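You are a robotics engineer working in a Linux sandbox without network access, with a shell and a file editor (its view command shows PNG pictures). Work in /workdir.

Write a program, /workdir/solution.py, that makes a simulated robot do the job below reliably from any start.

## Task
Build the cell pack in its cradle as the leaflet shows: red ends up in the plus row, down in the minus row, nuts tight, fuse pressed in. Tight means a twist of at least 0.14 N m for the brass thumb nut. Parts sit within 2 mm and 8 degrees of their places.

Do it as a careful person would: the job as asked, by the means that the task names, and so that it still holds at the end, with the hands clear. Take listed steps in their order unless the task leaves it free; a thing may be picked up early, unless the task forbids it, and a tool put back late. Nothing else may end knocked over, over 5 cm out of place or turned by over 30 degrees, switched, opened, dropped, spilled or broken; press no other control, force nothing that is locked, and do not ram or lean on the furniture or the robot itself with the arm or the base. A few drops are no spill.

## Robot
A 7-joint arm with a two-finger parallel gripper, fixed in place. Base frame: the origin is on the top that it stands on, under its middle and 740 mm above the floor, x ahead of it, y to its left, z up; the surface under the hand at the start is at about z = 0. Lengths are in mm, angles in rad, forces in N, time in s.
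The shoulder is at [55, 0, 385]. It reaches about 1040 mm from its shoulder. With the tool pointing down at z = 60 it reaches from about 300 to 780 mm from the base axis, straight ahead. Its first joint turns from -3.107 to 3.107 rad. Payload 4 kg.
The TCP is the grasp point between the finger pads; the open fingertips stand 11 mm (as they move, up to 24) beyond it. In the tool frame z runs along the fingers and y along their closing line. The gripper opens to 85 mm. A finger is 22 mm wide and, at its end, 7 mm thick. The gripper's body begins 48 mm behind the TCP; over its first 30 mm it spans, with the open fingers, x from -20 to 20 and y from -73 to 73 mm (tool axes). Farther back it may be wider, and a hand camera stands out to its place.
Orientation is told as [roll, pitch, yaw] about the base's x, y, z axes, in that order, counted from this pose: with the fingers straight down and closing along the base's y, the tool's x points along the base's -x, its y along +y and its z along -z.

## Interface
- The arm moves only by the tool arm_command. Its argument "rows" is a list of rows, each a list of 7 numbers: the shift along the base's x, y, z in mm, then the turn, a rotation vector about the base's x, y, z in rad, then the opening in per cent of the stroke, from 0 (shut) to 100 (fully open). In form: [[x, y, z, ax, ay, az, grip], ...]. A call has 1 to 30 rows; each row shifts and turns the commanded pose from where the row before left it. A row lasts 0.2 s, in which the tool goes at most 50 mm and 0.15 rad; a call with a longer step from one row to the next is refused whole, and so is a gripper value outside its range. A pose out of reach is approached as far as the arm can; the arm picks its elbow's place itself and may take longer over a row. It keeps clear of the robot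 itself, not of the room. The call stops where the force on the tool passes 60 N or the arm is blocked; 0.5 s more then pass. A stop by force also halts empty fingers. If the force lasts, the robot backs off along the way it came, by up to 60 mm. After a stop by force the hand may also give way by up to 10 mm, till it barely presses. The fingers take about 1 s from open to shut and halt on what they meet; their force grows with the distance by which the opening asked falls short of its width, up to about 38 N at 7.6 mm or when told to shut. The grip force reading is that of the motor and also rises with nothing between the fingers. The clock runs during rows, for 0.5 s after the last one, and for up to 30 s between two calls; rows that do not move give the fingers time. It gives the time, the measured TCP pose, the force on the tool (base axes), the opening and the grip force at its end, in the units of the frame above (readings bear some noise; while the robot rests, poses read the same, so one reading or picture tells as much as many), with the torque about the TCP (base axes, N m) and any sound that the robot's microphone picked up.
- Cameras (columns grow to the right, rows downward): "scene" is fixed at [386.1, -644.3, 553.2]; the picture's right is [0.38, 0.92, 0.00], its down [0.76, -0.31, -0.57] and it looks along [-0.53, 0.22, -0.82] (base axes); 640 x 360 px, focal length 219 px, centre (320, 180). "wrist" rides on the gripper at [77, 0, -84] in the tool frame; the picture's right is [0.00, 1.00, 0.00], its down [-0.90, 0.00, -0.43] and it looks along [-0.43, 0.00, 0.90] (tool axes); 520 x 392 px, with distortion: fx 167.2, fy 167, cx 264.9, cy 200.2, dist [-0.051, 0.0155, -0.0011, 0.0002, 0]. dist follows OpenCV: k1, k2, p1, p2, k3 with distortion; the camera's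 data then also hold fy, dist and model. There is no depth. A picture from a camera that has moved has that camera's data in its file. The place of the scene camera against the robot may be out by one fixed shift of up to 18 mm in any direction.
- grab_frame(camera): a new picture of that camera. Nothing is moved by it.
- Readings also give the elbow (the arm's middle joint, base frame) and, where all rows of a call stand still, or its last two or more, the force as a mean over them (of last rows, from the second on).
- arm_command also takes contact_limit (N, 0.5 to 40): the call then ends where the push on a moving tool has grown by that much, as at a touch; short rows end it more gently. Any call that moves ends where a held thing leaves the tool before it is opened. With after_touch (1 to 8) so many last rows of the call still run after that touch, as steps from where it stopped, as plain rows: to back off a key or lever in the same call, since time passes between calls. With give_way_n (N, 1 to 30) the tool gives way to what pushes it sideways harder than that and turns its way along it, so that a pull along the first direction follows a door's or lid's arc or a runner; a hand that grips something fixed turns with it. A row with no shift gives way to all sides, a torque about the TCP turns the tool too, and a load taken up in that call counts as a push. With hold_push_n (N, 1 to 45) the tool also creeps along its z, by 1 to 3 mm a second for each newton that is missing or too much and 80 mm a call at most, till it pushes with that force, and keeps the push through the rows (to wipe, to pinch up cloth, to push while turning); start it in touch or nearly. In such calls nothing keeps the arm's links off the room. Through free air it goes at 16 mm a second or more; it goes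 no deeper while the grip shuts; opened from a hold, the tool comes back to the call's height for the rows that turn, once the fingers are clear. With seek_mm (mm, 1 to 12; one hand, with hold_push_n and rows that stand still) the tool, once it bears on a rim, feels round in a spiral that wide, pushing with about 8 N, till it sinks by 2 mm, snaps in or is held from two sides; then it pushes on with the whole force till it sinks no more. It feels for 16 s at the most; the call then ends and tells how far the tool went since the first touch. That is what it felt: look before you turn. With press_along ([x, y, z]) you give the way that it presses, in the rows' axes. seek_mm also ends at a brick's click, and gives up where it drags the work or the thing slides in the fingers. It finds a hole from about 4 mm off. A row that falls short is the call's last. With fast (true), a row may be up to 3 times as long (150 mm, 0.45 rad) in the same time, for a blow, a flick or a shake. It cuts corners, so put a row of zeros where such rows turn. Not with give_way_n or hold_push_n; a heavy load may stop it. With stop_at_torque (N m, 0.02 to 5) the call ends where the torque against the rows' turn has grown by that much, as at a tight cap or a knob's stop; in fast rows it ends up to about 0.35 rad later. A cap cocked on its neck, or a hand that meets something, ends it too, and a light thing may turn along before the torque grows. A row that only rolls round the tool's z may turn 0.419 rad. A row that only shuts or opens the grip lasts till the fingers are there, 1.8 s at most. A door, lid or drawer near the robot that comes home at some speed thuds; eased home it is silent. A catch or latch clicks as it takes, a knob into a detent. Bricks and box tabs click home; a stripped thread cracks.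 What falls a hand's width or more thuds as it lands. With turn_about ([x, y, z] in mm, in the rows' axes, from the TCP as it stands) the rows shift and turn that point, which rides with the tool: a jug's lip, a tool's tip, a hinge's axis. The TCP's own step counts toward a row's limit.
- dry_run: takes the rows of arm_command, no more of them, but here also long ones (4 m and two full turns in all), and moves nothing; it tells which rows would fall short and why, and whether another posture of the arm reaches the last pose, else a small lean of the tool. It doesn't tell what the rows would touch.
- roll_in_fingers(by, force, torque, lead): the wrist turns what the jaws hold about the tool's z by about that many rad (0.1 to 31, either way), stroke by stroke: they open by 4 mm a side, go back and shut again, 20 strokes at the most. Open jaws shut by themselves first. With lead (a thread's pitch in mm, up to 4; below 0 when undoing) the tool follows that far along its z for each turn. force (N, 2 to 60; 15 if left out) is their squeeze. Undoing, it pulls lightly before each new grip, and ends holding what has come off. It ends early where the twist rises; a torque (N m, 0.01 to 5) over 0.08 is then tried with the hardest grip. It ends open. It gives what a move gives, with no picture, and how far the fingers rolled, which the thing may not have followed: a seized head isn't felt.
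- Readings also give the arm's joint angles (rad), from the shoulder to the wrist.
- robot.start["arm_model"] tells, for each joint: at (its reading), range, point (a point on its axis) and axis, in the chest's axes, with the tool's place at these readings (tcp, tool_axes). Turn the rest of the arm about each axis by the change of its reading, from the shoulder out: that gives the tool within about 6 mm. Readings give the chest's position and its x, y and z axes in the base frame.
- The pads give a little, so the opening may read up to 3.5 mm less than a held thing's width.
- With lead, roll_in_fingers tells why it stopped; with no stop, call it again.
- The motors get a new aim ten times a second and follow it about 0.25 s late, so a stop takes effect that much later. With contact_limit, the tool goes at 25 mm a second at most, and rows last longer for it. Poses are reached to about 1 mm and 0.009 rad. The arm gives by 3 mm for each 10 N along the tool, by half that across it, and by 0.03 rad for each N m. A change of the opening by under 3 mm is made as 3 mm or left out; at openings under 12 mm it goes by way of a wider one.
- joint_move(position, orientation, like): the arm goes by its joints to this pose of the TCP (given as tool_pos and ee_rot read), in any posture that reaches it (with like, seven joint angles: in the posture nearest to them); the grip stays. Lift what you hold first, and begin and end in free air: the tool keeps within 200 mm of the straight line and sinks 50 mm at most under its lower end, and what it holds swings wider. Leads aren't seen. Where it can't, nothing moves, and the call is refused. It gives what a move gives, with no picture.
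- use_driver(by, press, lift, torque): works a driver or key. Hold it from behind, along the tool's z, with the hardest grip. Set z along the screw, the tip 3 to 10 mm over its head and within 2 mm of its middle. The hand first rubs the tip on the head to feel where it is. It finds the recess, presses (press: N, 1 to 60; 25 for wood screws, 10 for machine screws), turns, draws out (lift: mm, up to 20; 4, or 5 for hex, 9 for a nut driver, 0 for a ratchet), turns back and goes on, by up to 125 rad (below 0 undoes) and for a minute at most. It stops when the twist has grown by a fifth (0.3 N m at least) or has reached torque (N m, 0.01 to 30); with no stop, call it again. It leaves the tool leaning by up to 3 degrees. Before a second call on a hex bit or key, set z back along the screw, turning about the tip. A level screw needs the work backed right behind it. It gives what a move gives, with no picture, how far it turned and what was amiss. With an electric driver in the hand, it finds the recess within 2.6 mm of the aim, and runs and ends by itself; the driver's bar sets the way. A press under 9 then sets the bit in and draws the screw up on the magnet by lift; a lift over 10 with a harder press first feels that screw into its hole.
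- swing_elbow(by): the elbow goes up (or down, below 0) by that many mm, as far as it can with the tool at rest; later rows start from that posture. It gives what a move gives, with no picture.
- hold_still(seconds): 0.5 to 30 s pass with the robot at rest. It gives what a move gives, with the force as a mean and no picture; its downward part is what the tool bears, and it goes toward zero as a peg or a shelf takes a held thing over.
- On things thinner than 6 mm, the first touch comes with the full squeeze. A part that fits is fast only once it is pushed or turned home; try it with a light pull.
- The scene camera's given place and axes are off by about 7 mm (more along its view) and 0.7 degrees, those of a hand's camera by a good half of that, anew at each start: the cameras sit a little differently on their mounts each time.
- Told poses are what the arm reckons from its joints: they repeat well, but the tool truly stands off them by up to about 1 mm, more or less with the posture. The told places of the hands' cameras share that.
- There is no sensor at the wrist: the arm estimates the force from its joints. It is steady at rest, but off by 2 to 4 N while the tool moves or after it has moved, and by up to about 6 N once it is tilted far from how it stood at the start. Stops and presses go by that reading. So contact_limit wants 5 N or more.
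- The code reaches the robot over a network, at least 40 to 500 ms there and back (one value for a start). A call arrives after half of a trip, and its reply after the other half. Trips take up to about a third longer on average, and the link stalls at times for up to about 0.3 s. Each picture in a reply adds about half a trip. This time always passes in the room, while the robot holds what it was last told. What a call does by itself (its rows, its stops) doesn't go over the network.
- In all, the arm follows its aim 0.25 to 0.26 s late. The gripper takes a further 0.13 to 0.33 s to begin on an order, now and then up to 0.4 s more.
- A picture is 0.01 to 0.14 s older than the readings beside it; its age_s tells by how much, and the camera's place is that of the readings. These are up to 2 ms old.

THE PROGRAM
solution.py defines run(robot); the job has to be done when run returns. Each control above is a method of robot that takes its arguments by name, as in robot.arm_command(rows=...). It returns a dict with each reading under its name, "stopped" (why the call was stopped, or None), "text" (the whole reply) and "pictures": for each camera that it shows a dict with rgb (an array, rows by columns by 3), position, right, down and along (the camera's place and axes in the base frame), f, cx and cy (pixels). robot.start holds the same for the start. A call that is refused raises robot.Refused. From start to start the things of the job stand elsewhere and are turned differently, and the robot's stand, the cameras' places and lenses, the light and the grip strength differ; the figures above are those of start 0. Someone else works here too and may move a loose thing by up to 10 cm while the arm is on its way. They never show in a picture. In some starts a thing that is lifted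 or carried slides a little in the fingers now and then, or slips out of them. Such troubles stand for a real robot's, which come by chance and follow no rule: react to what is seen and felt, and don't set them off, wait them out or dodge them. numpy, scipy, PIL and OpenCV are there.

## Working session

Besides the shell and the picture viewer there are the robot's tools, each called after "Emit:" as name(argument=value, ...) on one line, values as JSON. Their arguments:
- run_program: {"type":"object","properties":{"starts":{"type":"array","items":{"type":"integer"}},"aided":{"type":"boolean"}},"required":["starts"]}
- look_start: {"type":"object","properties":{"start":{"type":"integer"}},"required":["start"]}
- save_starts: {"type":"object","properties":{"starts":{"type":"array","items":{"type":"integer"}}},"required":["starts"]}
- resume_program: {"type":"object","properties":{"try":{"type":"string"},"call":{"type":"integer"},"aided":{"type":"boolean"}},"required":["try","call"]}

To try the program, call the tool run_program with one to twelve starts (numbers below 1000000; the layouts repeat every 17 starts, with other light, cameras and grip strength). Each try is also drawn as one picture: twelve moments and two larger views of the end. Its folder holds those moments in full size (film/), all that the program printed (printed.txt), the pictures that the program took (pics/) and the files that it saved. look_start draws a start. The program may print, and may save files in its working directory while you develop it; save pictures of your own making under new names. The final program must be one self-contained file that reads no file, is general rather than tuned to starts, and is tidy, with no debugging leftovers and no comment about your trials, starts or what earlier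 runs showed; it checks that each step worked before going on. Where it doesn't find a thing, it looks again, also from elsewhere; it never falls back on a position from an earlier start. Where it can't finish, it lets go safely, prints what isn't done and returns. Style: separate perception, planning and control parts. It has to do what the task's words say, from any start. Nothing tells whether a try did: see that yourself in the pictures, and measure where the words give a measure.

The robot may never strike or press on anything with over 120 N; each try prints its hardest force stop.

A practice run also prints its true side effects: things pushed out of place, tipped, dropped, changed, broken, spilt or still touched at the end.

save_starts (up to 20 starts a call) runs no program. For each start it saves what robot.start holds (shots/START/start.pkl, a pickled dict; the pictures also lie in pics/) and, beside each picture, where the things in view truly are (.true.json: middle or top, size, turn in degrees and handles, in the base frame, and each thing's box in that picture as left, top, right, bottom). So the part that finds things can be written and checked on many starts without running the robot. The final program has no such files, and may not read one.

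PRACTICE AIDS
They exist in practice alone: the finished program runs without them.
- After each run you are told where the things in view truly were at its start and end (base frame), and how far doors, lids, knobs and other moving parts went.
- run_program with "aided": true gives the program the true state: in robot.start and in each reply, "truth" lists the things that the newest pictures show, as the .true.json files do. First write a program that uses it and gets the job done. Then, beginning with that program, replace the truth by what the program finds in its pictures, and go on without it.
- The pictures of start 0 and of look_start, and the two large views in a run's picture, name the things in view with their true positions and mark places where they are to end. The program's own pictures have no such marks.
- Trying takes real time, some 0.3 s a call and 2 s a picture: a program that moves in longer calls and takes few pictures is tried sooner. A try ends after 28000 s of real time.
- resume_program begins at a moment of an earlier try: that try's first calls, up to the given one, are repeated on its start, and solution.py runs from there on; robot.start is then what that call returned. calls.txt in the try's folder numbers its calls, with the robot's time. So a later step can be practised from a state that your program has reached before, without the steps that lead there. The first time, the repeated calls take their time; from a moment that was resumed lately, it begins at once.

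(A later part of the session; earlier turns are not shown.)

```bash
cd /workdir && cat src/a_geometry.py src/b_models.py
```

```text
"""Build the cell pack in its cradle in the order of the leaflet.

The file has five parts: geometry, the models of the things, perception,
planning and control. The job at its end ties them together.
Lengths are in mm, angles in rad and forces in N; poses are 4 x 4 matrices.
"""
import itertools
import math
from collections import Counter
from dataclasses import dataclass, field
from functools import cached_property, lru_cache

import cv2
import numpy as np
from scipy.spatial.transform import Rotation

# =============================================================================
# Geometry
# =============================================================================

X, Y, Z = np.eye(3)
PI = math.pi


def turn(axis, angle=1.0):
    """The pose that turns about an axis through the origin."""
    T = np.eye(4)
    T[:3, :3] = Rotation.from_rotvec(np.asarray(axis, float) * angle).as_matrix()
    return T


def shift(*xyz):
    T = np.eye(4)
    T[:3, 3] = np.ravel(xyz)
    return T


def inv(T):
    return np.linalg.inv(T)


def carry(T, points):
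    return np.asarray(points, float) @ T[:3, :3].T + T[:3, 3]


def norm(v):
    return np.linalg.norm(v, axis=-1)


def unit(v):
    return v / np.maximum(norm(v), 1e-9)[..., None]


def dot(a, b):
    return (a * b).sum(-1)


def wrap(angle):
    return (angle + PI) % (2 * PI) - PI


def heading(v):
    return math.atan2(v[1], v[0])


def rotation_between(A, B):
    """The rotation vector, in base axes, that turns pose A into pose B."""
    return Rotation.from_matrix(B[:3, :3] @ A[:3, :3].T).as_rotvec()


def angle_between(a, b):
    return math.acos(np.clip(a @ b, -1, 1))


def is_upright(pose, within=0.3):
    """Does the pose's z point up or down?"""
    return abs(pose[2, 2]) > math.cos(within)


def moved(T, offset, rotation=(0, 0, 0), about=None):
    """Pose T turned about a point and then shifted, both in base axes."""
    about = T[:3, 3] if about is None else about
    return shift(about + offset) @ turn(rotation) @ shift(-about) @ T


def swing(a, b):
    """The shortest rotation vector that takes direction a to direction b."""
    return unit(np.cross(a, b)) * angle_between(a, b)


def ring(count):
    angles = (np.arange(count) + 0.5) * 2 * PI / count
    return np.stack([np.cos(angles), np.sin(angles), 0 * angles], 1)


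@dataclass
class Solid:
    """A box, or a cylinder along z, centred on its pose."""
    pose: np.ndarray
    half: np.ndarray
    round: bool = False
    colour: str = None

    def at(self, T):
        return Solid(T @ self.pose, self.half, self.round, self.colour)

    def local(self, points):
        return (points - self.pose[:3, 3]) @ self.pose[:3, :3]

    def distance(self, points):
        """Signed distance of points from the surface."""
        p = np.abs(self.local(points))
        if self.round:
            over = np.stack([np.hypot(p[..., 0], p[..., 1]), p[..., 2]], -1) - self.half[1:]
        else:
            over = p - self.half
        return norm(np.maximum(over, 0)) + np.minimum(over.max(-1), 0)

    def hides(self, eye, points, skin=0.4):
        """Which of the points lie behind or in the solid, seen from the eye."""
        half = np.maximum(self.half - skin, 0.05)
        start = self.local(eye)
        ray = self.local(points) - start
        ray[np.abs(ray) < 1e-9] = 1e-9
        a, b = (-half - start) / ray, (half - start) / ray
        enter, leave = np.minimum(a, b).max(1), np.maximum(a, b).min(1)
        if self.round:
            square = dot(ray[:, :2], ray[:, :2])
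            middle = -(ray[:, :2] @ start[:2]) / square
            chord = middle ** 2 - (start[:2] @ start[:2] - half[0] ** 2) / square
            reach = np.sqrt(np.maximum(chord, 0))
            enter, leave = np.maximum(enter, middle - reach), np.minimum(leave, middle + reach)
        return np.maximum(enter, 0) < np.minimum(leave, 1)

    def surface(self, spacing):
        """Points on the surface, corners included, and their normals."""
        steps = [np.linspace(-h, h, max(2, math.ceil(2 * h / spacing) + 1)) for h in self.half]
        points, normals = [], []
        if self.round:
            around = ring(max(12, math.ceil(2 * PI * self.half[0] / spacing)))
            for z in steps[2]:
                points.append(around * self.half[0] + z * Z)
                normals.append(around)
            for side, share in itertools.product((-1, 1), (0.5, 0.85)):
                points.append(around * self.half[0] * share + side * self.half[2] * Z)
                normals.append(np.tile(side * Z, (len(around), 1)))
        else:
            for axis, side in itertools.product(range(3), (-1, 1)):
                spans = [[side * self.half[axis]] if k == axis else steps[k] for k in range(3)]
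                points.append(np.array(list(itertools.product(*spans))))
                normals.append(np.tile(side * np.eye(3)[axis], (len(points[-1]), 1)))
        return carry(self.pose, np.vstack(points)), np.vstack(normals) @ self.pose[:3, :3].T


def box(length, width, z0, z1, at=(0, 0), yaw=0.0, colour=None):
    return Solid(shift(*at, (z0 + z1) / 2) @ turn(Z, yaw),
                 np.array([length, width, z1 - z0]) / 2, False, colour)


def cylinder(radius, z0, z1, at=(0, 0), colour=None):
    return Solid(shift(*at, (z0 + z1) / 2), np.array([radius, radius, (z1 - z0) / 2]), True, colour)


# =============================================================================
# Models of the things
# =============================================================================
# The bench frame lies on the table under the middle of the cradle: x runs along
# the rows of cells and y points from the plus row to the minus row and the
# leaflet. A part's frame lies in the middle of its underside as it is built in.

BOARD_TOP, CRADLE_TOP, ROD_TOP, POCKET_FLOOR = 10.0, 28.0, 96.0, 16.0
POCKETS_X, ROW_Y, RODS_X = (-34.5, -11.5, 11.5, 34.5), 15.0, (-58.0, 58.0)
FUSE_WIDTH, FUSE_THICKNESS, FUSE_HEIGHT, BLADE = 19.0, 5.2, 18.5, 6.5
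RACK_POCKETS = [(side * 165 + x, -25 + y) for side in (-1, 1) for x in (-21, 21) for y in (-21, 21)]
SEARCH_X, SEARCH_Y, CABLES_X = (-400, 490), (-310, 235), -355

# How an edge shows: the outline against what lies behind, the same for the
# edges of a top face only, or a painted border.
OUTLINE, TOP_OUTLINE, PAINTED = range(3)

# Mixes of red, green and blue that are higher inside a thing than around it.
# "any" takes a step of any colour.
CONTRASTS = {
    "red": (0.6, -1.0, 0.4), "teal": (-1.0, 0.5, 0.5), "green": (-0.5, 1.0, -0.5),
    "blue": (-0.5, -0.5, 1.0), "yellow": (0.5, 0.5, -1.0), "copper": (1.0, 0.0, -1.0),
    "white": (0.33, 0.33, 0.33), "any": (0.0, 0.0, 0.0),
}


class Shape:
    """The solids of a thing, and the edges by which it is found in a picture."""

    def __init__(self, *solids):
        self.solids = list(solids)
        self.holes = []
        self.mantles = []
        self.marks = []
        self.points, self.face, self.out, self.contrast = (np.zeros((0, 3)) for _ in range(4))
        self.mode = np.zeros(0, int)
        samples = [solid.surface(4.0) for solid in solids]
        self.skin = np.vstack([points for points, _ in samples])
        self.middle = (self.skin.min(0) + self.skin.max(0)) / 2
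        self.radius = norm(self.skin - self.middle).max()

    def add(self, points, face, out, contrast, mode):
        """Edge points between a face with normal `face` and one with normal `out`."""
        points = np.asarray(points, float)
        self.points = np.vstack([self.points, points])
        self.face = np.vstack([self.face, np.broadcast_to(face, points.shape)])
        self.out = np.vstack([self.out, np.broadcast_to(out, points.shape)])
        self.contrast = np.vstack([self.contrast, np.tile(CONTRASTS[contrast], (len(points), 1))])
        self.mode = np.append(self.mode, [mode] * len(points))

    def circle(self, centre, radius, contrast, mode, hole=False, face=Z):
        around = ring(int(np.clip(radius * 3, 12, 28)))
        self.add(around * radius + centre, face, -around if hole else around, contrast, mode)

    def line(self, start, end, face, out, contrast, mode):
        count = int(np.clip(norm(np.subtract(end, start)) / 1.5, 1, 24))
        self.add(np.linspace(start, end, count + 2)[1:-1], face, out, contrast, mode)

    def rectangle(self, centre, length, width, contrast, mode, face=Z, corner=0.8):
        half = np.array([length, width, 0]) / 2
        for (along, across), side in itertools.product(((X, Y), (Y, X)), (-1, 1)):
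            middle, span = centre + side * across * half, along * (half - corner)
            self.line(middle - span, middle + span, face, side * across, contrast, mode)

    def cross(self, centre, length, width, contrast):
        for (along, across), end, side in itertools.product(((X, Y), (Y, X)), (-1, 1), (-1, 1)):
            base = centre + side * across * width / 2
            self.line(base + end * along * (width / 2 + 0.3), base + end * along * length / 2,
                      Z, side * across, contrast, PAINTED)
            self.add([centre + end * along * length / 2 + side * across * 0.5], Z, end * along, contrast, PAINTED)

    def outline(self, solid, contrast, ends=(-1, 1), corner=0.8):
        """The silhouette of one of the solids."""
        centre, half = solid.pose[:3, 3], solid.half
        for end in ends:
            if solid.round:
                self.circle(centre + end * half * Z, half[0], contrast, OUTLINE, face=end * Z)
            else:
                self.rectangle(centre + end * half * Z, *(2 * half[:2]), contrast, OUTLINE, end * Z, corner)
        if solid.round:
            self.mantles.append((solid, contrast))
        elif half[2] > 2:
            for i, j in itertools.product((-1, 1), (-1, 1)):
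                self.line(centre + half * (i, j, -0.9), centre + half * (i, j, 0.9), i * X, j * Y, contrast, OUTLINE)

    def hole(self, centre, radius, contrast):
        self.holes.append((np.asarray(centre, float), radius))
        self.circle(centre, radius, contrast, TOP_OUTLINE, hole=True)

    @cached_property
    def colours(self):
        """For each colour, points of the surface that have it and their normals."""
        patches = [(colour, np.array(points), np.tile(Z, (len(points), 1))) for colour, points in self.marks]
        for solid in self.solids:
            if solid.colour:
                points, normals = solid.surface(2.5 if self.radius < 40 else 4.0)
                keep = np.ones(len(points), bool)
                for centre, radius in self.holes:
                    keep &= norm(points - centre) > radius + 0.7
                patches.append((solid.colour, points[keep], normals[keep]))
        return patches

    def edges_seen_from(self, eye):
        """Points, tangents, outward directions and contrasts of the edges that show."""
        sight = unit(eye - self.points)
        face, side = dot(sight, self.face), dot(sight, self.out)
        shows = np.choose(self.mode, [face * side < 0, (face > 0.1) & (side < 0.03), face > 0.2])
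        outward = self.out + self.face * (self.mode == OUTLINE)[:, None]
        edges = [[a[shows] for a in (self.points, np.cross(self.face, self.out), outward, self.contrast)]]
        for solid, contrast in self.mantles:
            offset = (eye - solid.pose[:3, 3]) * (1, 1, 0)
            radius, height = solid.half[1:]
            if norm(offset) < 1.5 * radius:
                continue
            heights = np.linspace(-height, height, int(height / 1.5) + 3)[1:-1, None]
            for side in (-1, 1):
                out = carry(turn(Z, side * math.acos(radius / norm(offset))), unit(offset))
                points = solid.pose[:3, 3] + radius * out + heights * Z
                edges.append([points] + [np.tile(v, (len(points), 1)) for v in (Z, out, CONTRASTS[contrast])])
        return [np.vstack(column) for column in zip(*edges)]


def cell_shape():
    body, cap = cylinder(9, 0, 56, colour="teal"), cylinder(9, 56, 64, colour="red")
    shape = Shape(body, cap, cylinder(4, 64, 65))
    shape.outline(body, "teal", ends=(-1,))
    shape.outline(cap, "red", ends=(1,))
    shape.add(ring(28) * 9 + 56 * Z, ring(28), Z, "teal", PAINTED)
    shape.circle(64.5 * Z, 4, "red", PAINTED, hole=True)
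    shape.circle(0 * Z, 7.2, "teal", PAINTED, hole=True, face=-Z)
    shape.holes += [(64 * Z, 5), (0 * Z, 8.2)]
    return shape


def sleeve_shape():
    shape = Shape(cylinder(6.5, 0, 44, colour="beige"))
    shape.outline(shape.solids[0], "any")
    shape.hole(44 * Z, 2.75, "white")
    shape.circle(44 * Z, 2.75, "white", PAINTED, hole=True)
    shape.circle(0 * Z, 2.75, "white", PAINTED, hole=True, face=-Z)
    shape.marks.append(("bore", ring(4) + 44 * Z))
    return shape


def grid_shape():
    shape = Shape(box(134, 56, 0, 8, colour="white"), *[cylinder(6.5, 8, 12, (x, 0)) for x in RODS_X])
    shape.rectangle(8 * Z, 134, 56, "white", TOP_OUTLINE, corner=4)
    for x, y in itertools.product(POCKETS_X, (-ROW_Y, ROW_Y)):
        shape.hole((x, y, 8), 9.4, "white")
    for x in RODS_X:
        shape.hole((x, 0, 12), 2.75, "white")
    return shape


def bar_shape(colour):
    strip, post = box(106, 12, 0, 3, colour="copper"), cylinder(5.8, 3, 15, colour=colour)
    shape = Shape(strip, post)
    shape.outline(strip, "copper", corner=2.5)
    shape.outline(post, colour)
    for x in (-49, 49):
        shape.hole((x, 0, 3), 2, "copper")
    shape.holes.append((15 * Z, 3.5))
    return shape


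def board_shape():
    plate = box(134, 54, 0, 3, colour="green")
    shape = Shape(plate, box(24, 10, 3, 11), *[box(10, 8, 3, 5, (x, 0)) for x in (-30, 30)])
    shape.outline(plate, "green", corner=4)
    for side, colour in ((-1, "red"), (1, "blue")):
        shape.circle((0, side * ROW_Y, 3), 10.2, colour, PAINTED)
        shape.hole((side * 58, 0, 3), 2.9, "green")
        shape.holes.append((np.array([0, side * ROW_Y, 3]), 11))
        shape.marks.append((colour, [(x, side * 18, 3) for x in (-27, -24, 24, 27)]))
        for x in (-25.55, 25.55):
            shape.rectangle(np.array([x, side * 18, 3]), 9.3, 7.3, colour, PAINTED)
    return shape


def nut_shape():
    shape = Shape(cylinder(10, 0, 10, colour="brass"))
    shape.marks.append(("bore", ring(4) * 0.7 + 10 * Z))
    shape.circle(10 * Z, 9.6, "yellow", TOP_OUTLINE)
    shape.outline(cylinder(9.7, 0, 10), "yellow", ends=(-1,))
    shape.hole(10 * Z, 2.25, "yellow")
    shape.circle(10 * Z, 2.25, "yellow", PAINTED, hole=True)
    return shape


def fuse_shape():
    body = box(FUSE_WIDTH, FUSE_THICKNESS, BLADE, FUSE_HEIGHT, colour="yellow")
    blades = [box(5, 0.8, 0, BLADE, (x, 0)) for x in (-4.6, 4.6)]
    shape = Shape(body, *blades)
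    shape.outline(body, "yellow")
    return shape


def cradle_shape():
    shape = Shape(box(136, 58, BOARD_TOP, CRADLE_TOP), *[cylinder(2.5, CRADLE_TOP, ROD_TOP, (x, 0)) for x in RODS_X])
    for x in (-57, 57):
        shape.cross(np.array([x, -19.5, CRADLE_TOP]), 15.3, 4.5, "red")
        shape.rectangle(np.array([x, 18.5, CRADLE_TOP]), 15.3, 4.5, "blue", PAINTED)
    return shape


SHAPES = {
    "cell": cell_shape(), "sleeve": sleeve_shape(), "grid": grid_shape(),
    "plus bar": bar_shape("red"), "minus bar": bar_shape("blue"),
    "board": board_shape(), "nut": nut_shape(), "fuse": fuse_shape(),
}
CRADLE = cradle_shape()
ROUND_KINDS = ("cell", "sleeve", "nut")

WORK_BOARD = box(700, 300, -5, BOARD_TOP, (0, 50))
LEAFLET = box(420, 6, 0, 303).at(shift(0, 223, 0) @ turn(X, -0.505))
FIXTURES = [
    box(3000, 3000, -50, 0), WORK_BOARD, LEAFLET, *CRADLE.solids,
    box(82, 76, 10, 24), box(154, 42, 10, 24),                                # clamps of the cradle
    *[box(78, 78, 10, 26, (x, -25)) for x in (-165, 165)],                    # cell racks
    *[cylinder(2.2, 10, 22, (x, -35)) for x in (-245, 245)],                  # pegs for the sleeves
    box(26, 14, 10, 20, (265, 60)),                                           # fuse stand
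    box(60, 8, 10, 17, (-190, 75), 0.087), box(60, 8, 10, 17, (-190, 130), -0.07),
    *[box(6, 40, 10, 17, (x, 0)).at(shift(*at, 0) @ turn(Z, yaw))             # rails under grid and board
      for at, yaw in (((-5, 120), 0.052), ((175, 130), -0.087)) for x in (-50, 50)],
    box(160, 220, 0, 55, (460, 175)),                                         # cloth
]
ROBOT_BASE = [box(222, 332, 70, 100, (16, 42)), cylinder(50, 100, 400, (60, 0)), cylinder(30, 100, 1000, (-50, 160))]

CAMERA_IN_TOOL = shift(77, 0, -84) @ turn(Y, -0.4445)


def fingertip(gap):
    """How far the fingertips stand beyond the TCP; they swing on links."""
    return math.sqrt(57.5 ** 2 - (gap / 2 - 5.7) ** 2) - 33.0


def link(a, b, width, thickness):
    """A bar of the finger mechanism between two points (y, z) of the tool frame."""
    a, b = np.array([0, *a]), np.array([0, *b])
    pose = shift((a + b) / 2) @ turn(X, math.atan2(a[1] - b[1], b[2] - a[2]))
    return Solid(pose, np.array([width, thickness, norm(b - a) + thickness / 2]) / 2)


@lru_cache(maxsize=None)
def hand_solids(gap):
    """The hand in the tool frame at an opening in whole mm: the two pads come first."""
    face, tip = gap / 2, fingertip(gap)
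    pad = box(22, 7, tip - 38, tip, (0, face + 3.5))
    knuckle, crank = (face + 25.5, tip - 51), (55 + 7 * gap / 85, -63 - 24 * gap / 85)
    links = [link((face + 7, tip - 40), knuckle, 27, 13), link(knuckle, crank, 16, 12),
             link((face + 7.5, tip - 45), (13, -77), 39, 12)]
    other = turn(Z, PI)
    return [pad, pad.at(other), *links, *[solid.at(other) for solid in links],
            box(76, 86, -140, -63), cylinder(47, -330, -140), box(50, 30, -150, -105, (55, 0)),
            box(48, 48, -32, -0.5).at(CAMERA_IN_TOOL)]


@dataclass(eq=False)
class Part:
    kind: str
    pose: np.ndarray
    score: float = 0.0

    @property
    def shape(self):
        return SHAPES[self.kind]

    @property
    def middle(self):
        return carry(self.pose, self.shape.middle)

    def solids(self):
        return [solid.at(self.pose) for solid in self.shape.solids]


@dataclass
class Bench:
    """What is known of the work place."""
    pose: np.ndarray
    loose: list = field(default_factory=list)
    built: dict = field(default_factory=dict)

    def fixtures(self):
        return [solid.at(self.pose) for solid in FIXTURES] + ROBOT_BASE

    def parts(self):
        return [*self.loose, *self.built.values()]

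    def solids(self, without=None):
        return self.fixtures() + [solid for part in self.parts() if part is not without for solid in part.solids()]

    def floor(self, points):
        """The height of the work board or the table under points."""
        return BOARD_TOP * (WORK_BOARD.distance(carry(inv(self.pose), points) * (1, 1, 0)) < 0)
```

```bash
cd /workdir && cat src/e_planning.py src/f_control.py
```

```text
# =============================================================================
# Planning
# =============================================================================

SHOULDER, UPPER_ARM, FOREARM, WRIST = np.array([60.0, 0.0, 385.0]), 420.8, 314.4, 309.5
DOWN = turn(Y, PI)      # the tool at roll, pitch and yaw 0
CRUISE = 116.0          # nothing on the bench stands as high as this


# ---- the arm's reach and its ways -------------------------------------------

def tool_pose(angles):
    """The tool's pose for the joint angles of an arm whose elbow stands upright."""
    base, shoulder, elbow, roll, bend, twist = angles
    return (shift(SHOULDER) @ turn(Z, base) @ turn(Y, shoulder) @ shift(UPPER_ARM * Z) @ turn(Y, elbow)
            @ shift(FOREARM * Z) @ turn(Z, -roll) @ turn(Y, bend) @ turn(Z, PI - twist) @ shift(WRIST * Z))


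def wrist_offset(tool):
    return tool[:3, 3] - WRIST * tool[:3, 2] - SHOULDER


def postures(tool):
    """The two sets of joint angles for a pose: the wrist may bend either way."""
    wrist = wrist_offset(tool)
    span = np.clip(norm(wrist), UPPER_ARM - FOREARM + 1, UPPER_ARM + FOREARM - 1)
    elbow = math.acos((span ** 2 - UPPER_ARM ** 2 - FOREARM ** 2) / (2 * UPPER_ARM * FOREARM))
    shoulder = angle_between(Z, unit(wrist)) - math.asin(FOREARM * math.sin(elbow) / span)
    hand = (turn(Z, heading(wrist)) @ turn(Y, shoulder + elbow))[:3, :3].T @ tool[:3, :3]
    roll, bend, twist = -heading(hand[:, 2]), angle_between(Z, hand[:, 2]), heading(hand[2])
    return [np.array([heading(wrist), shoulder, elbow, wrap(roll + flip), bend * math.cos(flip), wrap(twist + flip)])
            for flip in (0, PI)]


def easiest_posture(tool):
    return min(postures(tool), key=lambda angles: 1.3 * angles[3] ** 2 + angles[5] ** 2)


def strain(tool):
    """0 for a pose that the arm reaches with ease, more near its limits, infinite beyond them."""
    span, (base, _, _, roll, bend, twist) = norm(wrist_offset(tool)), np.abs(easiest_posture(tool))
    if not 262 < span < 724 or base > 2.4 or roll > 2.4 or bend > 1.98 or twist > 2.9:
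        return math.inf
    return 2 * ramp(span, 690, 724) + 2 * ramp(span, 300, 262) + 2 * ramp(twist, 2.2, 2.9) + ramp(roll, 0.5, 2.4)


@lru_cache(maxsize=None)
def hand_skin(gap):
    return np.vstack([solid.surface(4.0 if solid.half.max() < 30 else 12.0)[0] for solid in hand_solids(gap)])


def raised(tool, skin, level=CRUISE):
    """The tool pose lifted, if need be, till none of the tool's points is below a level."""
    return shift(max(0.0, level - carry(tool, skin)[:, 2].min()) * Z) @ tool


def line(start, goal):
    """The straight path between two poses, as a function of 0 to 1."""
    offset, rotation = (goal - start)[:3, 3], rotation_between(start, goal)
    return lambda u: moved(start, u * offset, u * rotation)


def arc(start, joints, goal, skin):
    """A path above everything that keeps the joints within their ranges; `joints` are those at its start."""
    first = min(postures(start), key=lambda angles: abs(angles[3] - joints[4]) + abs(wrap(angles[5] - joints[6])))
    first[5] = joints[6] + wrap(first[5] - joints[6])
    last = easiest_posture(goal)
    stops = [first, last]
    if first[4] * last[4] < 0:      # the wrist passes its stretched pose, which it can only do unrolled
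        stops[1:1] = [stop * (1, 1, 1, 0, 1, 1) for stop in stops]
    knots = np.cumsum([0, *(norm(np.diff(stops, axis=0)) + 1e-6)])
    slips = [pose[:3, 3] - tool_pose(angles)[:3, 3] for pose, angles in ((start, first), (goal, last))]

    def path(u):
        pose = tool_pose([np.interp(u * knots[-1], knots, column) for column in np.transpose(stops)])
        pose[:3, 3] += (1 - u) * slips[0] + u * slips[1]
        pose[2, 3] = (1 - u) * start[2, 3] + u * goal[2, 3]
        return raised(pose, skin)
    return path


def steps(path, mm=42.0, rad=0.13):
    """Poses along a path, one for each row of a call; the first and last steps are short."""
    knots = np.linspace(0, 1, 31)
    lengths = [max(norm((b - a)[:3, 3]) / mm, norm(rotation_between(a, b)) / rad) + 1e-9
               for a, b in itertools.pairwise(map(path, knots))]
    along = np.cumsum([0, *lengths])
    if along[-1] < 1e-3:
        return []
    shares = np.cumsum([0.5, *[1.0] * math.floor(along[-1]), 0.5] if along[-1] > 0.5 else [1.0])
    return [path(u) for u in np.interp(shares / shares[-1] * along[-1], along, knots)]


def looking_down(point, yaw):
    return shift(point) @ turn(Z, yaw) @ DOWN


def nearest_in_reach(tool):
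    """An upright pose, drawn toward the middle of the arm's range till it is reached with ease."""
    wrist = wrist_offset(tool)
    flat, (near, far) = norm(wrist[:2]), (math.sqrt(max(span ** 2 - wrist[2] ** 2, 250 ** 2)) for span in (290, 690))
    return shift(wrist * (1, 1, 0) * (np.clip(flat, near, far) / flat - 1)) @ tool


# ---- grips ------------------------------------------------------------------

@dataclass
class Grip:
    tool: np.ndarray
    width: float
    approach: np.ndarray    # the direction from which the fingers come
    cost: float

    @property
    def opening(self):
        return self.width + 14


def grip_on(frame, width, depth, tilt, cost=0.0):
    """A grip that closes along the frame's y, the pads reaching `depth` below its origin."""
    tool = turn(Y, tilt) @ DOWN
    pad = carry(tool, [(x, 0, fingertip(width) - z) for x in np.linspace(-11, 11, 12) for z in range(0, 38, 2)])
    top = pad[:, 2].min() + depth
    anchor = (pad[pad[:, 2] <= top, 0].mean(), 0, top)
    return Grip(frame @ shift(np.negative(anchor)) @ tool, width, frame[:3, 2], cost + 2 * abs(tilt))


def frame_at(point, up, closing):
    frame = shift(point)
    frame[:3, 2] = unit(up - dot(up, closing) * closing)
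    frame[:3, 1] = closing
    frame[:3, 0] = np.cross(closing, frame[:3, 2])
    return frame


def grips(part):
    """All the grips that are worth trying on a part, as it lies."""
    x, y, z, _ = part.pose[:3].T
    shape, slight, wide = part.shape, np.radians([0, -8, 8, -16, 16, -25, 25]), np.radians(range(-70, 71, 10))
    spots, spins = [], (0, PI)      # frame, width, depths and tilts of each
    if part.kind in ROUND_KINDS:
        width, length = 2 * shape.solids[0].half[0], 2 * shape.middle[2]
        if is_upright(part.pose, 0.6):
            up, spins = z * np.sign(z[2]), np.arange(24) * PI / 12
            depths = {"cell": (20, 14), "sleeve": (16, 12), "nut": (6.5,)}[part.kind]
            spots.append((frame_at(part.middle + up * length / 2, up, y), width, depths, slight))
        else:
            for along in (0, length / 2 - 11, 11 - length / 2):
                frame = frame_at(part.middle + along * z, Z, unit(np.cross(Z, z)))
                spots.append((frame @ shift(width / 2 * Z), width, (width - 1.5, width - 3), wide))
    elif part.kind == "fuse":
        if is_upright(part.pose, 0.6):
            spots.append((frame_at(carry(part.pose, FUSE_HEIGHT * Z), z, x), FUSE_WIDTH, (9,), slight))
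        else:
            up = y * np.sign(y[2])
            for closing, width, along in ((x, FUSE_WIDTH, BLADE + 12.5), (x, FUSE_WIDTH, (BLADE + FUSE_HEIGHT) / 2),
                                          (z, FUSE_HEIGHT, FUSE_HEIGHT / 2)):
                frame = frame_at(carry(part.pose, along * Z) + up * FUSE_THICKNESS / 2, up, closing)
                spots.append((frame, width, (FUSE_THICKNESS - 0.8,), wide))
    elif is_upright(part.pose, 0.7):
        top, width, depths = {"grid": (8, 56, (11, 7, 5)), "board": (3, 54, (5.2, 2.2))}.get(part.kind, (15, 12, (14.2, 11)))
        spots.append((frame_at(carry(part.pose, top * Z), z, y), width, depths, slight))
    elif part.kind.endswith("bar"):
        for along in (15, 17):
            frame = frame_at(carry(part.pose, along * Z), Z, x)
            spots.append((frame @ shift(5.8 * Z), 11.6, (10.5,), slight[:3]))
    return [grip_on(frame @ turn(Z, spin), width, depth, tilt, cost=rank)
            for frame, width, depths, tilts in spots
            for spin, (rank, depth), tilt in itertools.product(spins, enumerate(depths), tilts)]


def clearance(points, solids, enough=8.0):
    """How near the points come to the solids, up to a distance that is enough."""
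    low, high = points.min(0), points.max(0)
    middle, radius = (low + high) / 2, norm(high - low) / 2
    return min([enough] + [solid.distance(points).min() for solid in solids if solid.distance(middle) < radius + enough])


def crowding(tool, gap, direction, solids):
    """A cost for how near the hand comes to things on its way to a pose; infinite if it would touch."""
    skin = carry(tool, hand_skin(round(gap)))
    skin = skin[skin[:, 2] < 330]
    room = clearance(np.vstack([skin, skin[::2] + 20 * direction, skin[1::2] + 50 * direction]), solids)
    return math.inf if room < 0.3 else 1.5 / (room + 0.5)


@dataclass
class Transfer:
    part: Part
    grip: Grip
    target: np.ndarray      # the part's pose at the end
    cost: float

    @property
    def release(self):
        return self.target @ inv(self.part.pose) @ self.grip.tool


def plan_transfer(part, targets, bench, joints, spins=None):
    """The best way to bring a part to one of some poses, or None.

    A round part may end turned in any way; `spins` then are the yaws to try for the hand.
    """
    solids, options = bench.solids(without=part), []
    for grip in grips(part):
        cost = grip.cost + strain(grip.tool) + strain(hover(grip.tool, grip.opening)) / 2
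        if cost == math.inf:
            continue
        cost += 0.15 * abs(easiest_posture(grip.tool)[5] - joints[6])
        for target in targets:
            for pose in spun_targets(part, grip, target, spins):
                transfer = Transfer(part, grip, pose, cost)
                release = transfer.release
                transfer.cost += strain(release) + 2 * angle_between(release[:3, 2], -Z)
                transfer.cost += 0.15 * abs(easiest_posture(release)[5] - easiest_posture(grip.tool)[5])
                options.append(transfer)
    best, at_pick = None, {}
    for transfer in sorted(options, key=lambda option: option.cost)[:1500]:
        if transfer.cost == math.inf or (best and transfer.cost >= best.cost):
            break
        grip = transfer.grip
        if id(grip) not in at_pick:
            at_pick[id(grip)] = crowding(grip.tool, grip.opening, grip.approach, solids)
            if at_pick[id(grip)] < math.inf and clearance(carry(grip.tool, hand_skin(round(grip.width) + 2)), part.solids()) < 0.2:
                at_pick[id(grip)] = math.inf
        transfer.cost += at_pick[id(grip)]
        if transfer.cost < (best.cost if best else math.inf):
            transfer.cost += crowding(transfer.release, grip.width + RELEASE, Z, solids)
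            if transfer.cost < (best.cost if best else math.inf):
                best = transfer
    return best


RELEASE = 4.0


def hover(tool, gap):
    return raised(tool, hand_skin(round(gap)))


def spun_targets(part, grip, target, spins):
    """The target; for a round part, the target turned so that the fingers close along each of the yaws."""
    if part.kind not in ROUND_KINDS or not is_upright(target):
        return [target]
    now = heading((target @ inv(part.pose) @ grip.tool)[:3, 1])
    return [moved(target, 0 * Z, (spin - now) * Z) for spin in spins]


def tool_for(held, target):
    """The tool's pose that brings the held part to a target; a round part may end turned about its axis."""
    return target @ inv(held.pose)
# =============================================================================
# Control
# =============================================================================

class Trouble(Exception):
    """A step didn't work out as planned."""


class Arm:
    """The robot's controls, in terms of poses.

    The arm stops up to a millimetre off its commanded pose, now one way and now
    another. So moves start from `aim`, a running mean of where it stands.
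    """
    STROKE = 85.0

    def __init__(self, robot):
        self.robot, self.camera = robot, Camera()
        self.opening = self.STROKE
        self.held = None    # the part in the fingers, with its pose in the tool frame
        self.take(robot.start)

    def take(self, reply, commanded=None):
        self.reply, self.stopped = reply, reply["stopped"]
        self.pose = shift(reply["tool_pos"]) @ turn(Rotation.from_euler("xyz", reply["ee_rot"]).as_rotvec()) @ DOWN
        self.gap, self.joints = reply["finger_gap"], reply["joint angles"]
        if commanded is None or self.stopped or norm((commanded - self.pose)[:3, 3]) > 4:
            self.aim, self.readings = self.pose, 1
        else:
            self.readings = min(self.readings + 1, 4)
            self.aim = line(commanded, self.pose)(1 / self.readings)

    @property
    def height(self):
        return self.pose[2, 3]

    @property
    def skin(self):
        """Points on the hand and on what it holds, in the tool frame."""
        skins = [hand_skin(round(gap)) for gap in (self.gap, max(self.gap, self.opening))]
        return np.vstack(skins + ([carry(self.held.pose, self.held.shape.skin)] if self.held else []))

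    def look(self):
        picture = self.robot.grab_frame(camera="wrist")["pictures"]["wrist"]
        return View(picture, self.camera, self.pose, self.gap)

    def follow(self, poses, still=0, **options):
        """Go through poses and then stand still for some rows. False if the arm was stopped."""
        poses = poses + [poses[-1] if poses else self.aim] * still
        grip = 100 * self.opening / self.STROKE
        yields = "hold_push_n" in options or "give_way_n" in options
        for first in range(0, len(poses), 30):
            part = poses[first:first + 30]
            rows = [np.r_[(b - a)[:3, 3], rotation_between(a, b), grip].round(5).tolist()
                    for a, b in itertools.pairwise([self.aim, *part])]
            self.take(self.robot.arm_command(rows=rows, **options), None if yields else part[-1])
            if self.stopped:
                return False
        return True

    def go(self, goal, mm=30.0, **options):
        return self.follow(steps(line(self.aim, goal), mm), **options)

    def lower(self, height, mm, force):
        """Go straight down to a height of the TCP. False if the tool met something first."""
        return self.go(shift((height - self.aim[2, 3]) * Z) @ self.aim, mm, contact_limit=force)

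    def press(self, force, rows, **options):
        self.follow([], still=rows, hold_push_n=force, press_along=[0, 0, -1], **options)

    def rise(self):
        self.go(raised(self.aim, self.skin), 20.0)

    def travel(self, goal):
        """Go up, across and down to a pose."""
        skin = self.skin
        start, end = raised(self.aim, skin), raised(goal, skin)
        poses = steps(line(self.aim, start), 25.0) + steps(arc(start, self.joints, end, skin)) + steps(line(end, goal), 25.0)
        if not self.follow(poses, still=1):
            raise Trouble(f"the arm was stopped on its way ({self.stopped})")
        if norm((goal - self.pose)[:3, 3]) > 5:
            raise Trouble("a pose is out of reach")

    def set_opening(self, opening):
        self.opening = opening
        self.follow([], still=2)
```

```bash
cd /workdir && cat src/g_job.py src/y_dev.py; cat res.py tplan.py dev.sh build.sh
```

```text
# =============================================================================
# The job
# =============================================================================

@dataclass(eq=False)
class Place:
    name: str
    kind: str
    pose: np.ndarray    # in the bench frame
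    entry: float        # how far above its seat the part meets what it goes into

    def targets(self, bench):
        """The poses that are all the same for the part."""
        middle = SHAPES[self.kind].middle
        alike = {"sleeve": [UPSIDE_DOWN], "cell": [], "nut": [], "board": []}.get(self.kind, [turn(Z, PI)])
        return [bench.pose @ self.pose @ shift(middle) @ T @ shift(-middle) for T in [np.eye(4), *alike]]


STEPS = [
    [Place(f"plus cell {n + 1}", "cell", shift(x, -ROW_Y, POCKET_FLOOR), 12) for n, x in enumerate(POCKETS_X)],
    [Place(f"minus cell {n + 1}", "cell", shift(x, ROW_Y, POCKET_FLOOR + 65) @ UPSIDE_DOWN, 12) for n, x in enumerate(POCKETS_X)],
    [Place(f"sleeve {n + 1}", "sleeve", shift(x, 0, CRADLE_TOP), 68) for n, x in enumerate(RODS_X)],
    [Place("grid", "grid", shift(0, 0, 72), 24)],
    [Place("plus bar", "plus bar", shift(0, -ROW_Y, 81), 4), Place("minus bar", "minus bar", shift(0, ROW_Y, 81), 4)],
    [Place("board", "board", shift(0, 0, 84), 12)],
    [Place(f"nut {n + 1}", "nut", shift(x, 0, 87), 9) for n, x in enumerate(RODS_X)],
    [Place("fuse", "fuse", shift(0, 0, 95 - BLADE), BLADE)],
]
PLACES = [place for step in STEPS for place in step]


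class Job:
    def __init__(self, robot):
        self.arm = Arm(robot)
        self.bench = None

    # ---- looking round ----

    def view_from(self, x, y, z, side):
        """A picture from over a point of the bench, looking toward its +y (side 1) or -y (side -1)."""
        self.arm.travel(nearest_in_reach(self.bench.pose @ looking_down((x, y, z), side * PI / 2)))
        return self.arm.look()

    def views_round(self, point):
        """Pictures of a point from three sides, as near as is safe."""
        azimuth, views = heading(point - SHOULDER), []
        for twist in sorted((-1.7, 0.0, 1.7), reverse=self.arm.joints[6] > 0):
            tool = looking_down(point * (1, 1, 0), azimuth + PI + twist)
            self.arm.travel(nearest_in_reach(raised(tool, self.arm.skin)))
            views.append(self.arm.look())
        return views

    def find_cradle(self):
        arm = self.arm
        azimuth = heading(wrist_offset(arm.pose))
        for angle in (0.6 * azimuth, 0.7, -1.1, 0.0, 1.5, -1.9):
            arm.travel(turn(Z, angle) @ looking_down((440, 0, 330), PI))
            view = arm.look()
            balance_colours(arm.camera, [view])
            found = locate_cradle(view)
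            if found:
                self.bench = Bench(found[0])
                found = locate_cradle(self.view_from(0, 0, 200, -1))
            if found:
                self.bench = Bench(found[0])
                return
        raise Trouble("the cradle is nowhere to be seen")

    def first_survey(self):
        camera, bench = self.arm.camera, self.bench
        near = [self.view_from(x, 0, 135, -1) for x in (55, -55)]
        views = [self.view_from(x, 30, 190, -1) for x in (-230, -70, 90, 250)]
        views += [self.view_from(x, 20, 190, 1) for x in (250, 90, -70, -230)]
        near += [self.view_from(x, 0, 135, 1) for x in (-55, 55)]
        views += near
        balance_colours(camera, views, bench)
        bench.pose = centre_mount(camera, near[0], near[2])
        if calibrate(camera, views, bench) < 0.7:
            raise Trouble("the cradle's marks don't fit")
        self.list_parts(views)

    def survey(self):
        self.arm.rise()
        self.arm.opening = Arm.STROKE
        views = [self.view_from(x, 30, 190, -1) for x in (-230, -70, 90, 250)]
        views += [self.view_from(x, 20, 190, 1) for x in (250, 90, -70, -230)]
        self.list_parts(views)

    def list_parts(self, views):
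        wanted = Counter(place.kind for place in PLACES if place.name not in self.bench.built)
        self.bench.loose = find_parts(views, self.bench, wanted)[0]

    def inspect(self, part):
        """Measure a part closely, unless it is a round one that stands upright."""
        if part.kind in ROUND_KINDS and is_upright(part.pose, 0.02):
            return
        self.arm.opening = Arm.STROKE
        views = self.views_round(part.middle)
        seen = measure(views, part, self.bench)
        note("inspect", part=part, seen=seen, views=views)
        if seen.score < 0.4:
            raise Trouble(f"the {part.kind} isn't where it was")
        part.pose = levelled(seen, self.bench).pose

    # ---- moving a part ----

    def plan(self, part, places):
        bench = self.bench
        yaw = heading(bench.pose[:3, 1])
        spins = yaw + (np.arange(2) * PI if part.kind != "nut" else np.arange(8) * PI / 4)
        for place in places:
            transfer = plan_transfer(part, place.targets(bench), bench, self.arm.joints, spins)
            if transfer:
                return place, transfer
        return None, None

    def pick(self, transfer):
        arm, bench, part, grip = self.arm, self.bench, transfer.part, transfer.grip
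        arm.opening = grip.opening
        arm.travel(hover(shift(grip.approach * 25) @ grip.tool, grip.opening))
        view = arm.look()
        seen = measure([view], part, bench, (3, 3, 0.1, 0.002, 0.002, 0.05))
        note("hover", part=part, seen=seen, view=view)
        if seen.score < 0.35:
            raise Trouble(f"the {part.kind} isn't where it was")
        if part.kind in ROUND_KINDS and is_upright(part.pose):
            seen.pose = shift(seen.middle - part.middle) @ part.pose
        tool = seen.pose @ inv(part.pose) @ grip.tool
        part.pose = seen.pose
        above = shift(grip.approach * 25) @ tool
        if not arm.follow(steps(line(arm.aim, above), 10.0) + steps(line(above, tool), 4.0), contact_limit=9):
            if norm((tool - arm.pose)[:3, 3]) > 2:
                raise Trouble("the fingers met something")
        arm.set_opening(0)
        note("shut", arm=arm, grip=grip, goal=tool)
        if not grip.width - 4 < arm.gap < grip.width + 2:
            raise Trouble(f"the fingers didn't get the {part.kind}")
        bench.loose.remove(part)
        hold = inv(arm.pose) @ part.pose
        arm.held = Part(part.kind, shift(-carry(hold, part.shape.middle)[1] * Y) @ hold)

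    def line_up(self, target, entry):
        """Bring the held part just over a target. Returns the tool's pose with the part at the target."""
        arm = self.arm
        arm.travel(raised(tool_for(arm.held, target), arm.skin, ROD_TOP + 8))
        view, before = arm.look(), arm.held
        arm.held = measure_held(view, before, self.bench)
        note("hand", view=view, before=before, held=arm.held, bench=self.bench)
        tool = tool_for(arm.held, target)
        arm.go(shift((entry + 8) * Z) @ tool, 15.0)
        arm.go(shift((entry + 3) * Z) @ tool, 15.0)
        return tool

    def insert(self, place, target):
        arm = self.arm
        tool = self.line_up(target, place.entry)
        seat = tool[2, 3]
        arm.lower(seat + max(place.entry - 12, -3), 1.5, 12)
        note("touch", arm=arm, goal=tool)
        for options in ({"give_way_n": 3}, {"seek_mm": 2.5}, {"give_way_n": 3}):
            if not arm.stopped and arm.height > seat + 1.5:
                arm.lower(seat - 3, 3.0, 12)
                note("down", arm=arm, goal=tool)
            if arm.height > seat + 1.5:
                arm.press(12, 5, **options)
                arm.stopped = None
                note(f"press {options}", arm=arm, goal=tool)

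    def screw(self, place, target):
        arm = self.arm
        tool = self.line_up(target, place.entry)
        arm.lower(tool[2, 3], 1.0, 6)
        note("touch", arm=arm, goal=tool)
        for _ in range(8):
            arm.take(arm.robot.roll_in_fingers(by=8, force=15, torque=0.2, lead=0.8))
            note("roll", arm=arm, goal=tool)
            if arm.stopped:
                break

    def release(self):
        arm = self.arm
        arm.set_opening(arm.gap + RELEASE + 1)
        arm.held = None
        arm.rise()

    def confirm(self, place, target):
        built = Part(place.kind, target)
        view = self.arm.look()
        note("after", view=view, part=built, seen=measure([view], built, self.bench, (1, 1, 0.5, 0.01, 0.01, 0.02)))
        self.bench.built[place.name] = built

    def do_step(self, places):
        bench = self.bench
        for _ in range(len(places) + 3):
            places = [place for place in places if place.name not in bench.built]
            if not places:
                return
            note("checkpoint", job=self, name=places[0].name)
            parts = [part for part in bench.loose if part.kind == places[0].kind
                     and (part.pose[:3, 2] @ places[0].pose[:3, 2] > -0.5 or part.kind != "cell")]
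            if not parts:
                raise Trouble("nothing found")
            part = min(parts, key=lambda part: round(abs(part.pose[2, 2]), 1))
            try:
                self.inspect(part)
                place, transfer = self.plan(part, [place for place in places if place.kind == part.kind])
                if not transfer:
                    raise RuntimeError("no plan")
                note("plan", place=place, transfer=transfer)
                self.pick(transfer)
                (self.screw if part.kind == "nut" else self.insert)(place, transfer.target)
                self.release()
                self.confirm(place, transfer.target)
            except Trouble as trouble:
                note("trouble", trouble=trouble, arm=self.arm)
                self.release()
                self.survey()


def run(robot):
    job = Job(robot)
    try:
        job.find_cradle()
        job.first_survey()
        for places in STEPS:
            job.do_step(places)
    except Trouble as trouble:
        print("Not done:", trouble)
# ---- dev only ----
import pickle, base64
_N = [0]; _CALLS = [0]; _STATE = None; _STOP = None
def _f(v, d=1): return '[' + ' '.join(f'{x:.{d}f}' for x in np.ravel(v)) + ']'
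def _log(*a):
    with open('log.txt', 'a') as f: print(*a, file=f)
def _overlay(tag, v, items, solids=(), out=360):
    sh, pose = items[0]
    u = v.project(carry(pose, sh.middle)); r = max(np.abs(v.project(carry(pose, sh.skin)) - u).max() + 10, 30)
    k = out / (2 * r); M = np.array([[k, 0, out / 2 - k * u[0]], [0, k, out / 2 - k * u[1]]])
    im = cv2.warpAffine(np.clip(v.image(), 0, 255).astype(np.uint8)[:, :, ::-1].copy(), M, (out, out), flags=cv2.INTER_CUBIC)
    for sh, pose in items:
        e = visible_edges(v, sh, pose, solids)
        if len(e[0]):
            mt = match_edges(v, e, pose, 1.5)
            for p, h in zip(v.project(mt.points), mt.hits()):
                cv2.circle(im, tuple(np.round((k * (p - u) + out / 2) * 4).astype(int)), 4, (0, 255, 0) if h else (255, 0, 255), -1, cv2.LINE_AA, 2)
    cv2.imwrite(f'ov{v.number:04d}_{tag}.png', im)
def _delta(A, B, about, axes=np.eye(3)):
    return _f((carry(B, about) - carry(A, about)) @ axes, 1) + _f(rotation_between(A, B) @ axes * 1000, 0)
_SKIP = ('stopped', 'text', 'clock', 'tool_pos', 'ee_rot', 'contact_force', 'wrist_torque', 'finger_gap', 'grip_force', 'joint angles', 'elbow', 'chest position', 'chest axes', 'truth', 'pictures', "joints allow a turn about the tool's z of")
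def _say(a):
    r = a.reply
    return ' '.join(map(str, [(a.stopped or '')[:90].replace('the force on the tool changed by as much as was asked; the commanded pose', 'CONTACT|').split('|')[0], 'F' + _f(r['contact_force']), 'Tz', r['wrist_torque'][2], 'gap', a.gap, 't', r['clock'], '#%d' % _CALLS[0],
            {k: v for k, v in r.items() if k not in _SKIP and not k.startswith('stopped')} or '']))
def note(tag, **k):
    g = k.get
    if tag == 'checkpoint':
        j = g('job'); a = j.arm
        st = dict(pose=j.bench.pose, loose=[(p.kind, p.pose, p.score) for p in j.bench.loose], built={n: (p.kind, p.pose) for n, p in j.bench.built.items()}, mount=a.camera.mount_error, gains=a.camera.gains, opening=a.opening, call=_CALLS[0], name=g('name'))
        with open('states.pkl', 'ab') as f: pickle.dump(st, f)
        if _STOP and g('name').startswith(_STOP): raise SystemExit
    elif tag == 'plan':
        t = g('transfer')
        _log('\nPLAN', g('place').name if g('place') else 'staging ' + t.part.kind, _f(t.part.middle), 'cost %.2f' % t.cost, 'tilt %.2f %.2f' % (angle_between(t.grip.tool[:3, 2], -Z), angle_between(t.release[:3, 2], -Z)),
             'twist %.2f %.2f' % (easiest_posture(t.grip.tool)[5], easiest_posture(t.release)[5]), '#%d' % _CALLS[0])
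    elif tag in ('hover', 'after', 'inspect'):
        p, s = g('part'), g('seen')
        _log(tag, 'score %.2f' % s.score, _delta(p.pose, s.pose, p.shape.middle))
        for v in g('views') or [g('view')]: _overlay(tag, v, [(s.shape, s.pose)])
    elif tag == 'hand':
        v = g('view'); h = g('held')
        _log(tag, 'share %.2f' % h.score, _delta(g('before').pose, h.pose, h.shape.middle), '#%d' % _CALLS[0])
        _overlay(tag, v, [(h.shape, v.tool @ h.pose)])
    elif tag == 'trouble':
        _log('TROUBLE', g('trouble'), _f(g('arm').pose[:3, 3]), _say(g('arm')))
    elif g('goal') is not None:
        _log(tag, _delta(g('goal'), g('arm').pose, 0 * Z), _say(g('arm')))
    else:
        _log(tag, k)
class _Counting:
    def __init__(self, robot): self._r = robot
    def __getattr__(self, n):
        x = getattr(self._r, n)
        if n in ('start', 'Refused'): return x
        def call(**k):
            r = x(**k); _CALLS[0] += 1
            if n != 'grab_frame':
                with open('replies.txt', 'a') as f: print(_CALLS[0], n, {a: (b if a != 'rows' else len(b)) for a, b in k.items()}, {a: b for a, b in r.items() if a not in ('text', 'truth', 'pictures', 'chest axes', 'chest position')}, file=f)
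                for key in r:
                    if 'sound' in key or 'heard' in key: _log('  SOUND', r[key], '#%d' % _CALLS[0])
            return r
        return call
_look = Arm.look
def _lk(self):
    v = _look(self); v.number = _CALLS[0]
    with open('views.pkl', 'ab') as f: pickle.dump((v.number, v.told, v.tool, v.gap), f)
    return v
Arm.look = _lk
_lp = Job.list_parts
def _lparts(self, views):
    _lp(self, views)
    _log('LIST t', self.arm.reply['clock'], ' '.join('%s%s%d' % (p.kind[:2], _f(p.middle, 0), p.score * 100) for p in self.bench.loose))
Job.list_parts = _lparts
_run = run
def run(robot):
    robot = _Counting(robot)
    if _STATE:
        st = pickle.loads(base64.b64decode(_STATE)); _CALLS[0] = st['call']
        def restore(self):
            self.bench = Bench(st['pose'], [Part(*p) for p in st['loose']], {n: Part(*p) for n, p in st['built'].items()})
            self.arm.camera.mount_error, self.arm.camera.gains, self.arm.opening = st['mount'], st['gains'], st['opening']
        Job.find_cradle = restore; Job.first_survey = lambda self: None
        if 'tool_pos' not in robot.start:
            robot._r.start.update(robot._r.hold_still(seconds=0.5)); _CALLS[0] += 1
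    try: _run(robot)
    except SystemExit: pass
# usage: res.py RUN NAME [STOP] [extra.py]: builds solution.py that resumes at the checkpoint
import sys,pickle,base64,glob
f=open(glob.glob(f'runs/{sys.argv[1]}*')[0]+'/states.pkl','rb'); S=[]
try:
    while 1: S.append(pickle.load(f))
except EOFError: pass
c=[s for s in S if s['name']==sys.argv[2] or str(s['call'])==sys.argv[2]]
if not c: print([(s['name'],s['call']) for s in S]); sys.exit()
s=c[0]; src=''.join(open(g).read() for g in sorted(glob.glob('src/[a-y]_*.py')))
src+=f"\n_STATE={base64.b64encode(pickle.dumps(s))!r}\n"
if len(sys.argv)>3 and sys.argv[3]!='-': src+=f"_STOP={sys.argv[3]!r}\n"
if len(sys.argv)>4: src+=open(sys.argv[4]).read()
open('solution.py','w').write(src); print('call',s['call'])
from ov import *
import pickle
for s in map(int,sys.argv[1:]):
    cam,vs,b=quick(s); b.loose=[Part(*p) for p in pickle.load(open(f'v/parts{s}.pkl','rb'))]
    j=Job.__new__(Job); j.bench=b
    class A: joints=[0]*7
    j.arm=A; out=[]; t=time.time()
    for places in STEPS:
        places=list(places)
        while places:
            parts=[p for p in b.loose if p.kind==places[0].kind and (p.pose[2,2]*places[0].pose[2,2]>-.5 or p.kind!='cell')]
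            p=max(parts,key=lambda p:abs(p.pose[2,2]))
            pl,tr=j.plan(p,[q for q in places if q.kind==p.kind])
            b.loose.remove(p)
            if not tr: pl=places[0]; out.append(p.kind+':NONE'); b.built[pl.name]=Part(p.kind,pl.targets(b)[0])
            else:
                b.built[pl.name]=Part(p.kind,tr.target); a=np.degrees([angle_between(tr.grip.tool[:3,2],-Z),angle_between(tr.release[:3,2],-Z)])
                out.append(p.kind[0]+'%.1f'%tr.cost+('(%d/%d)'%tuple(a) if a.max()>3 else ''))
            places.remove(pl)
    print(s,' '.join(out),'%.0fs'%(time.time()-t))
cat src/[a-y]_*.py > solution.py
cat src/[a-x]_*.py > solution.py
```

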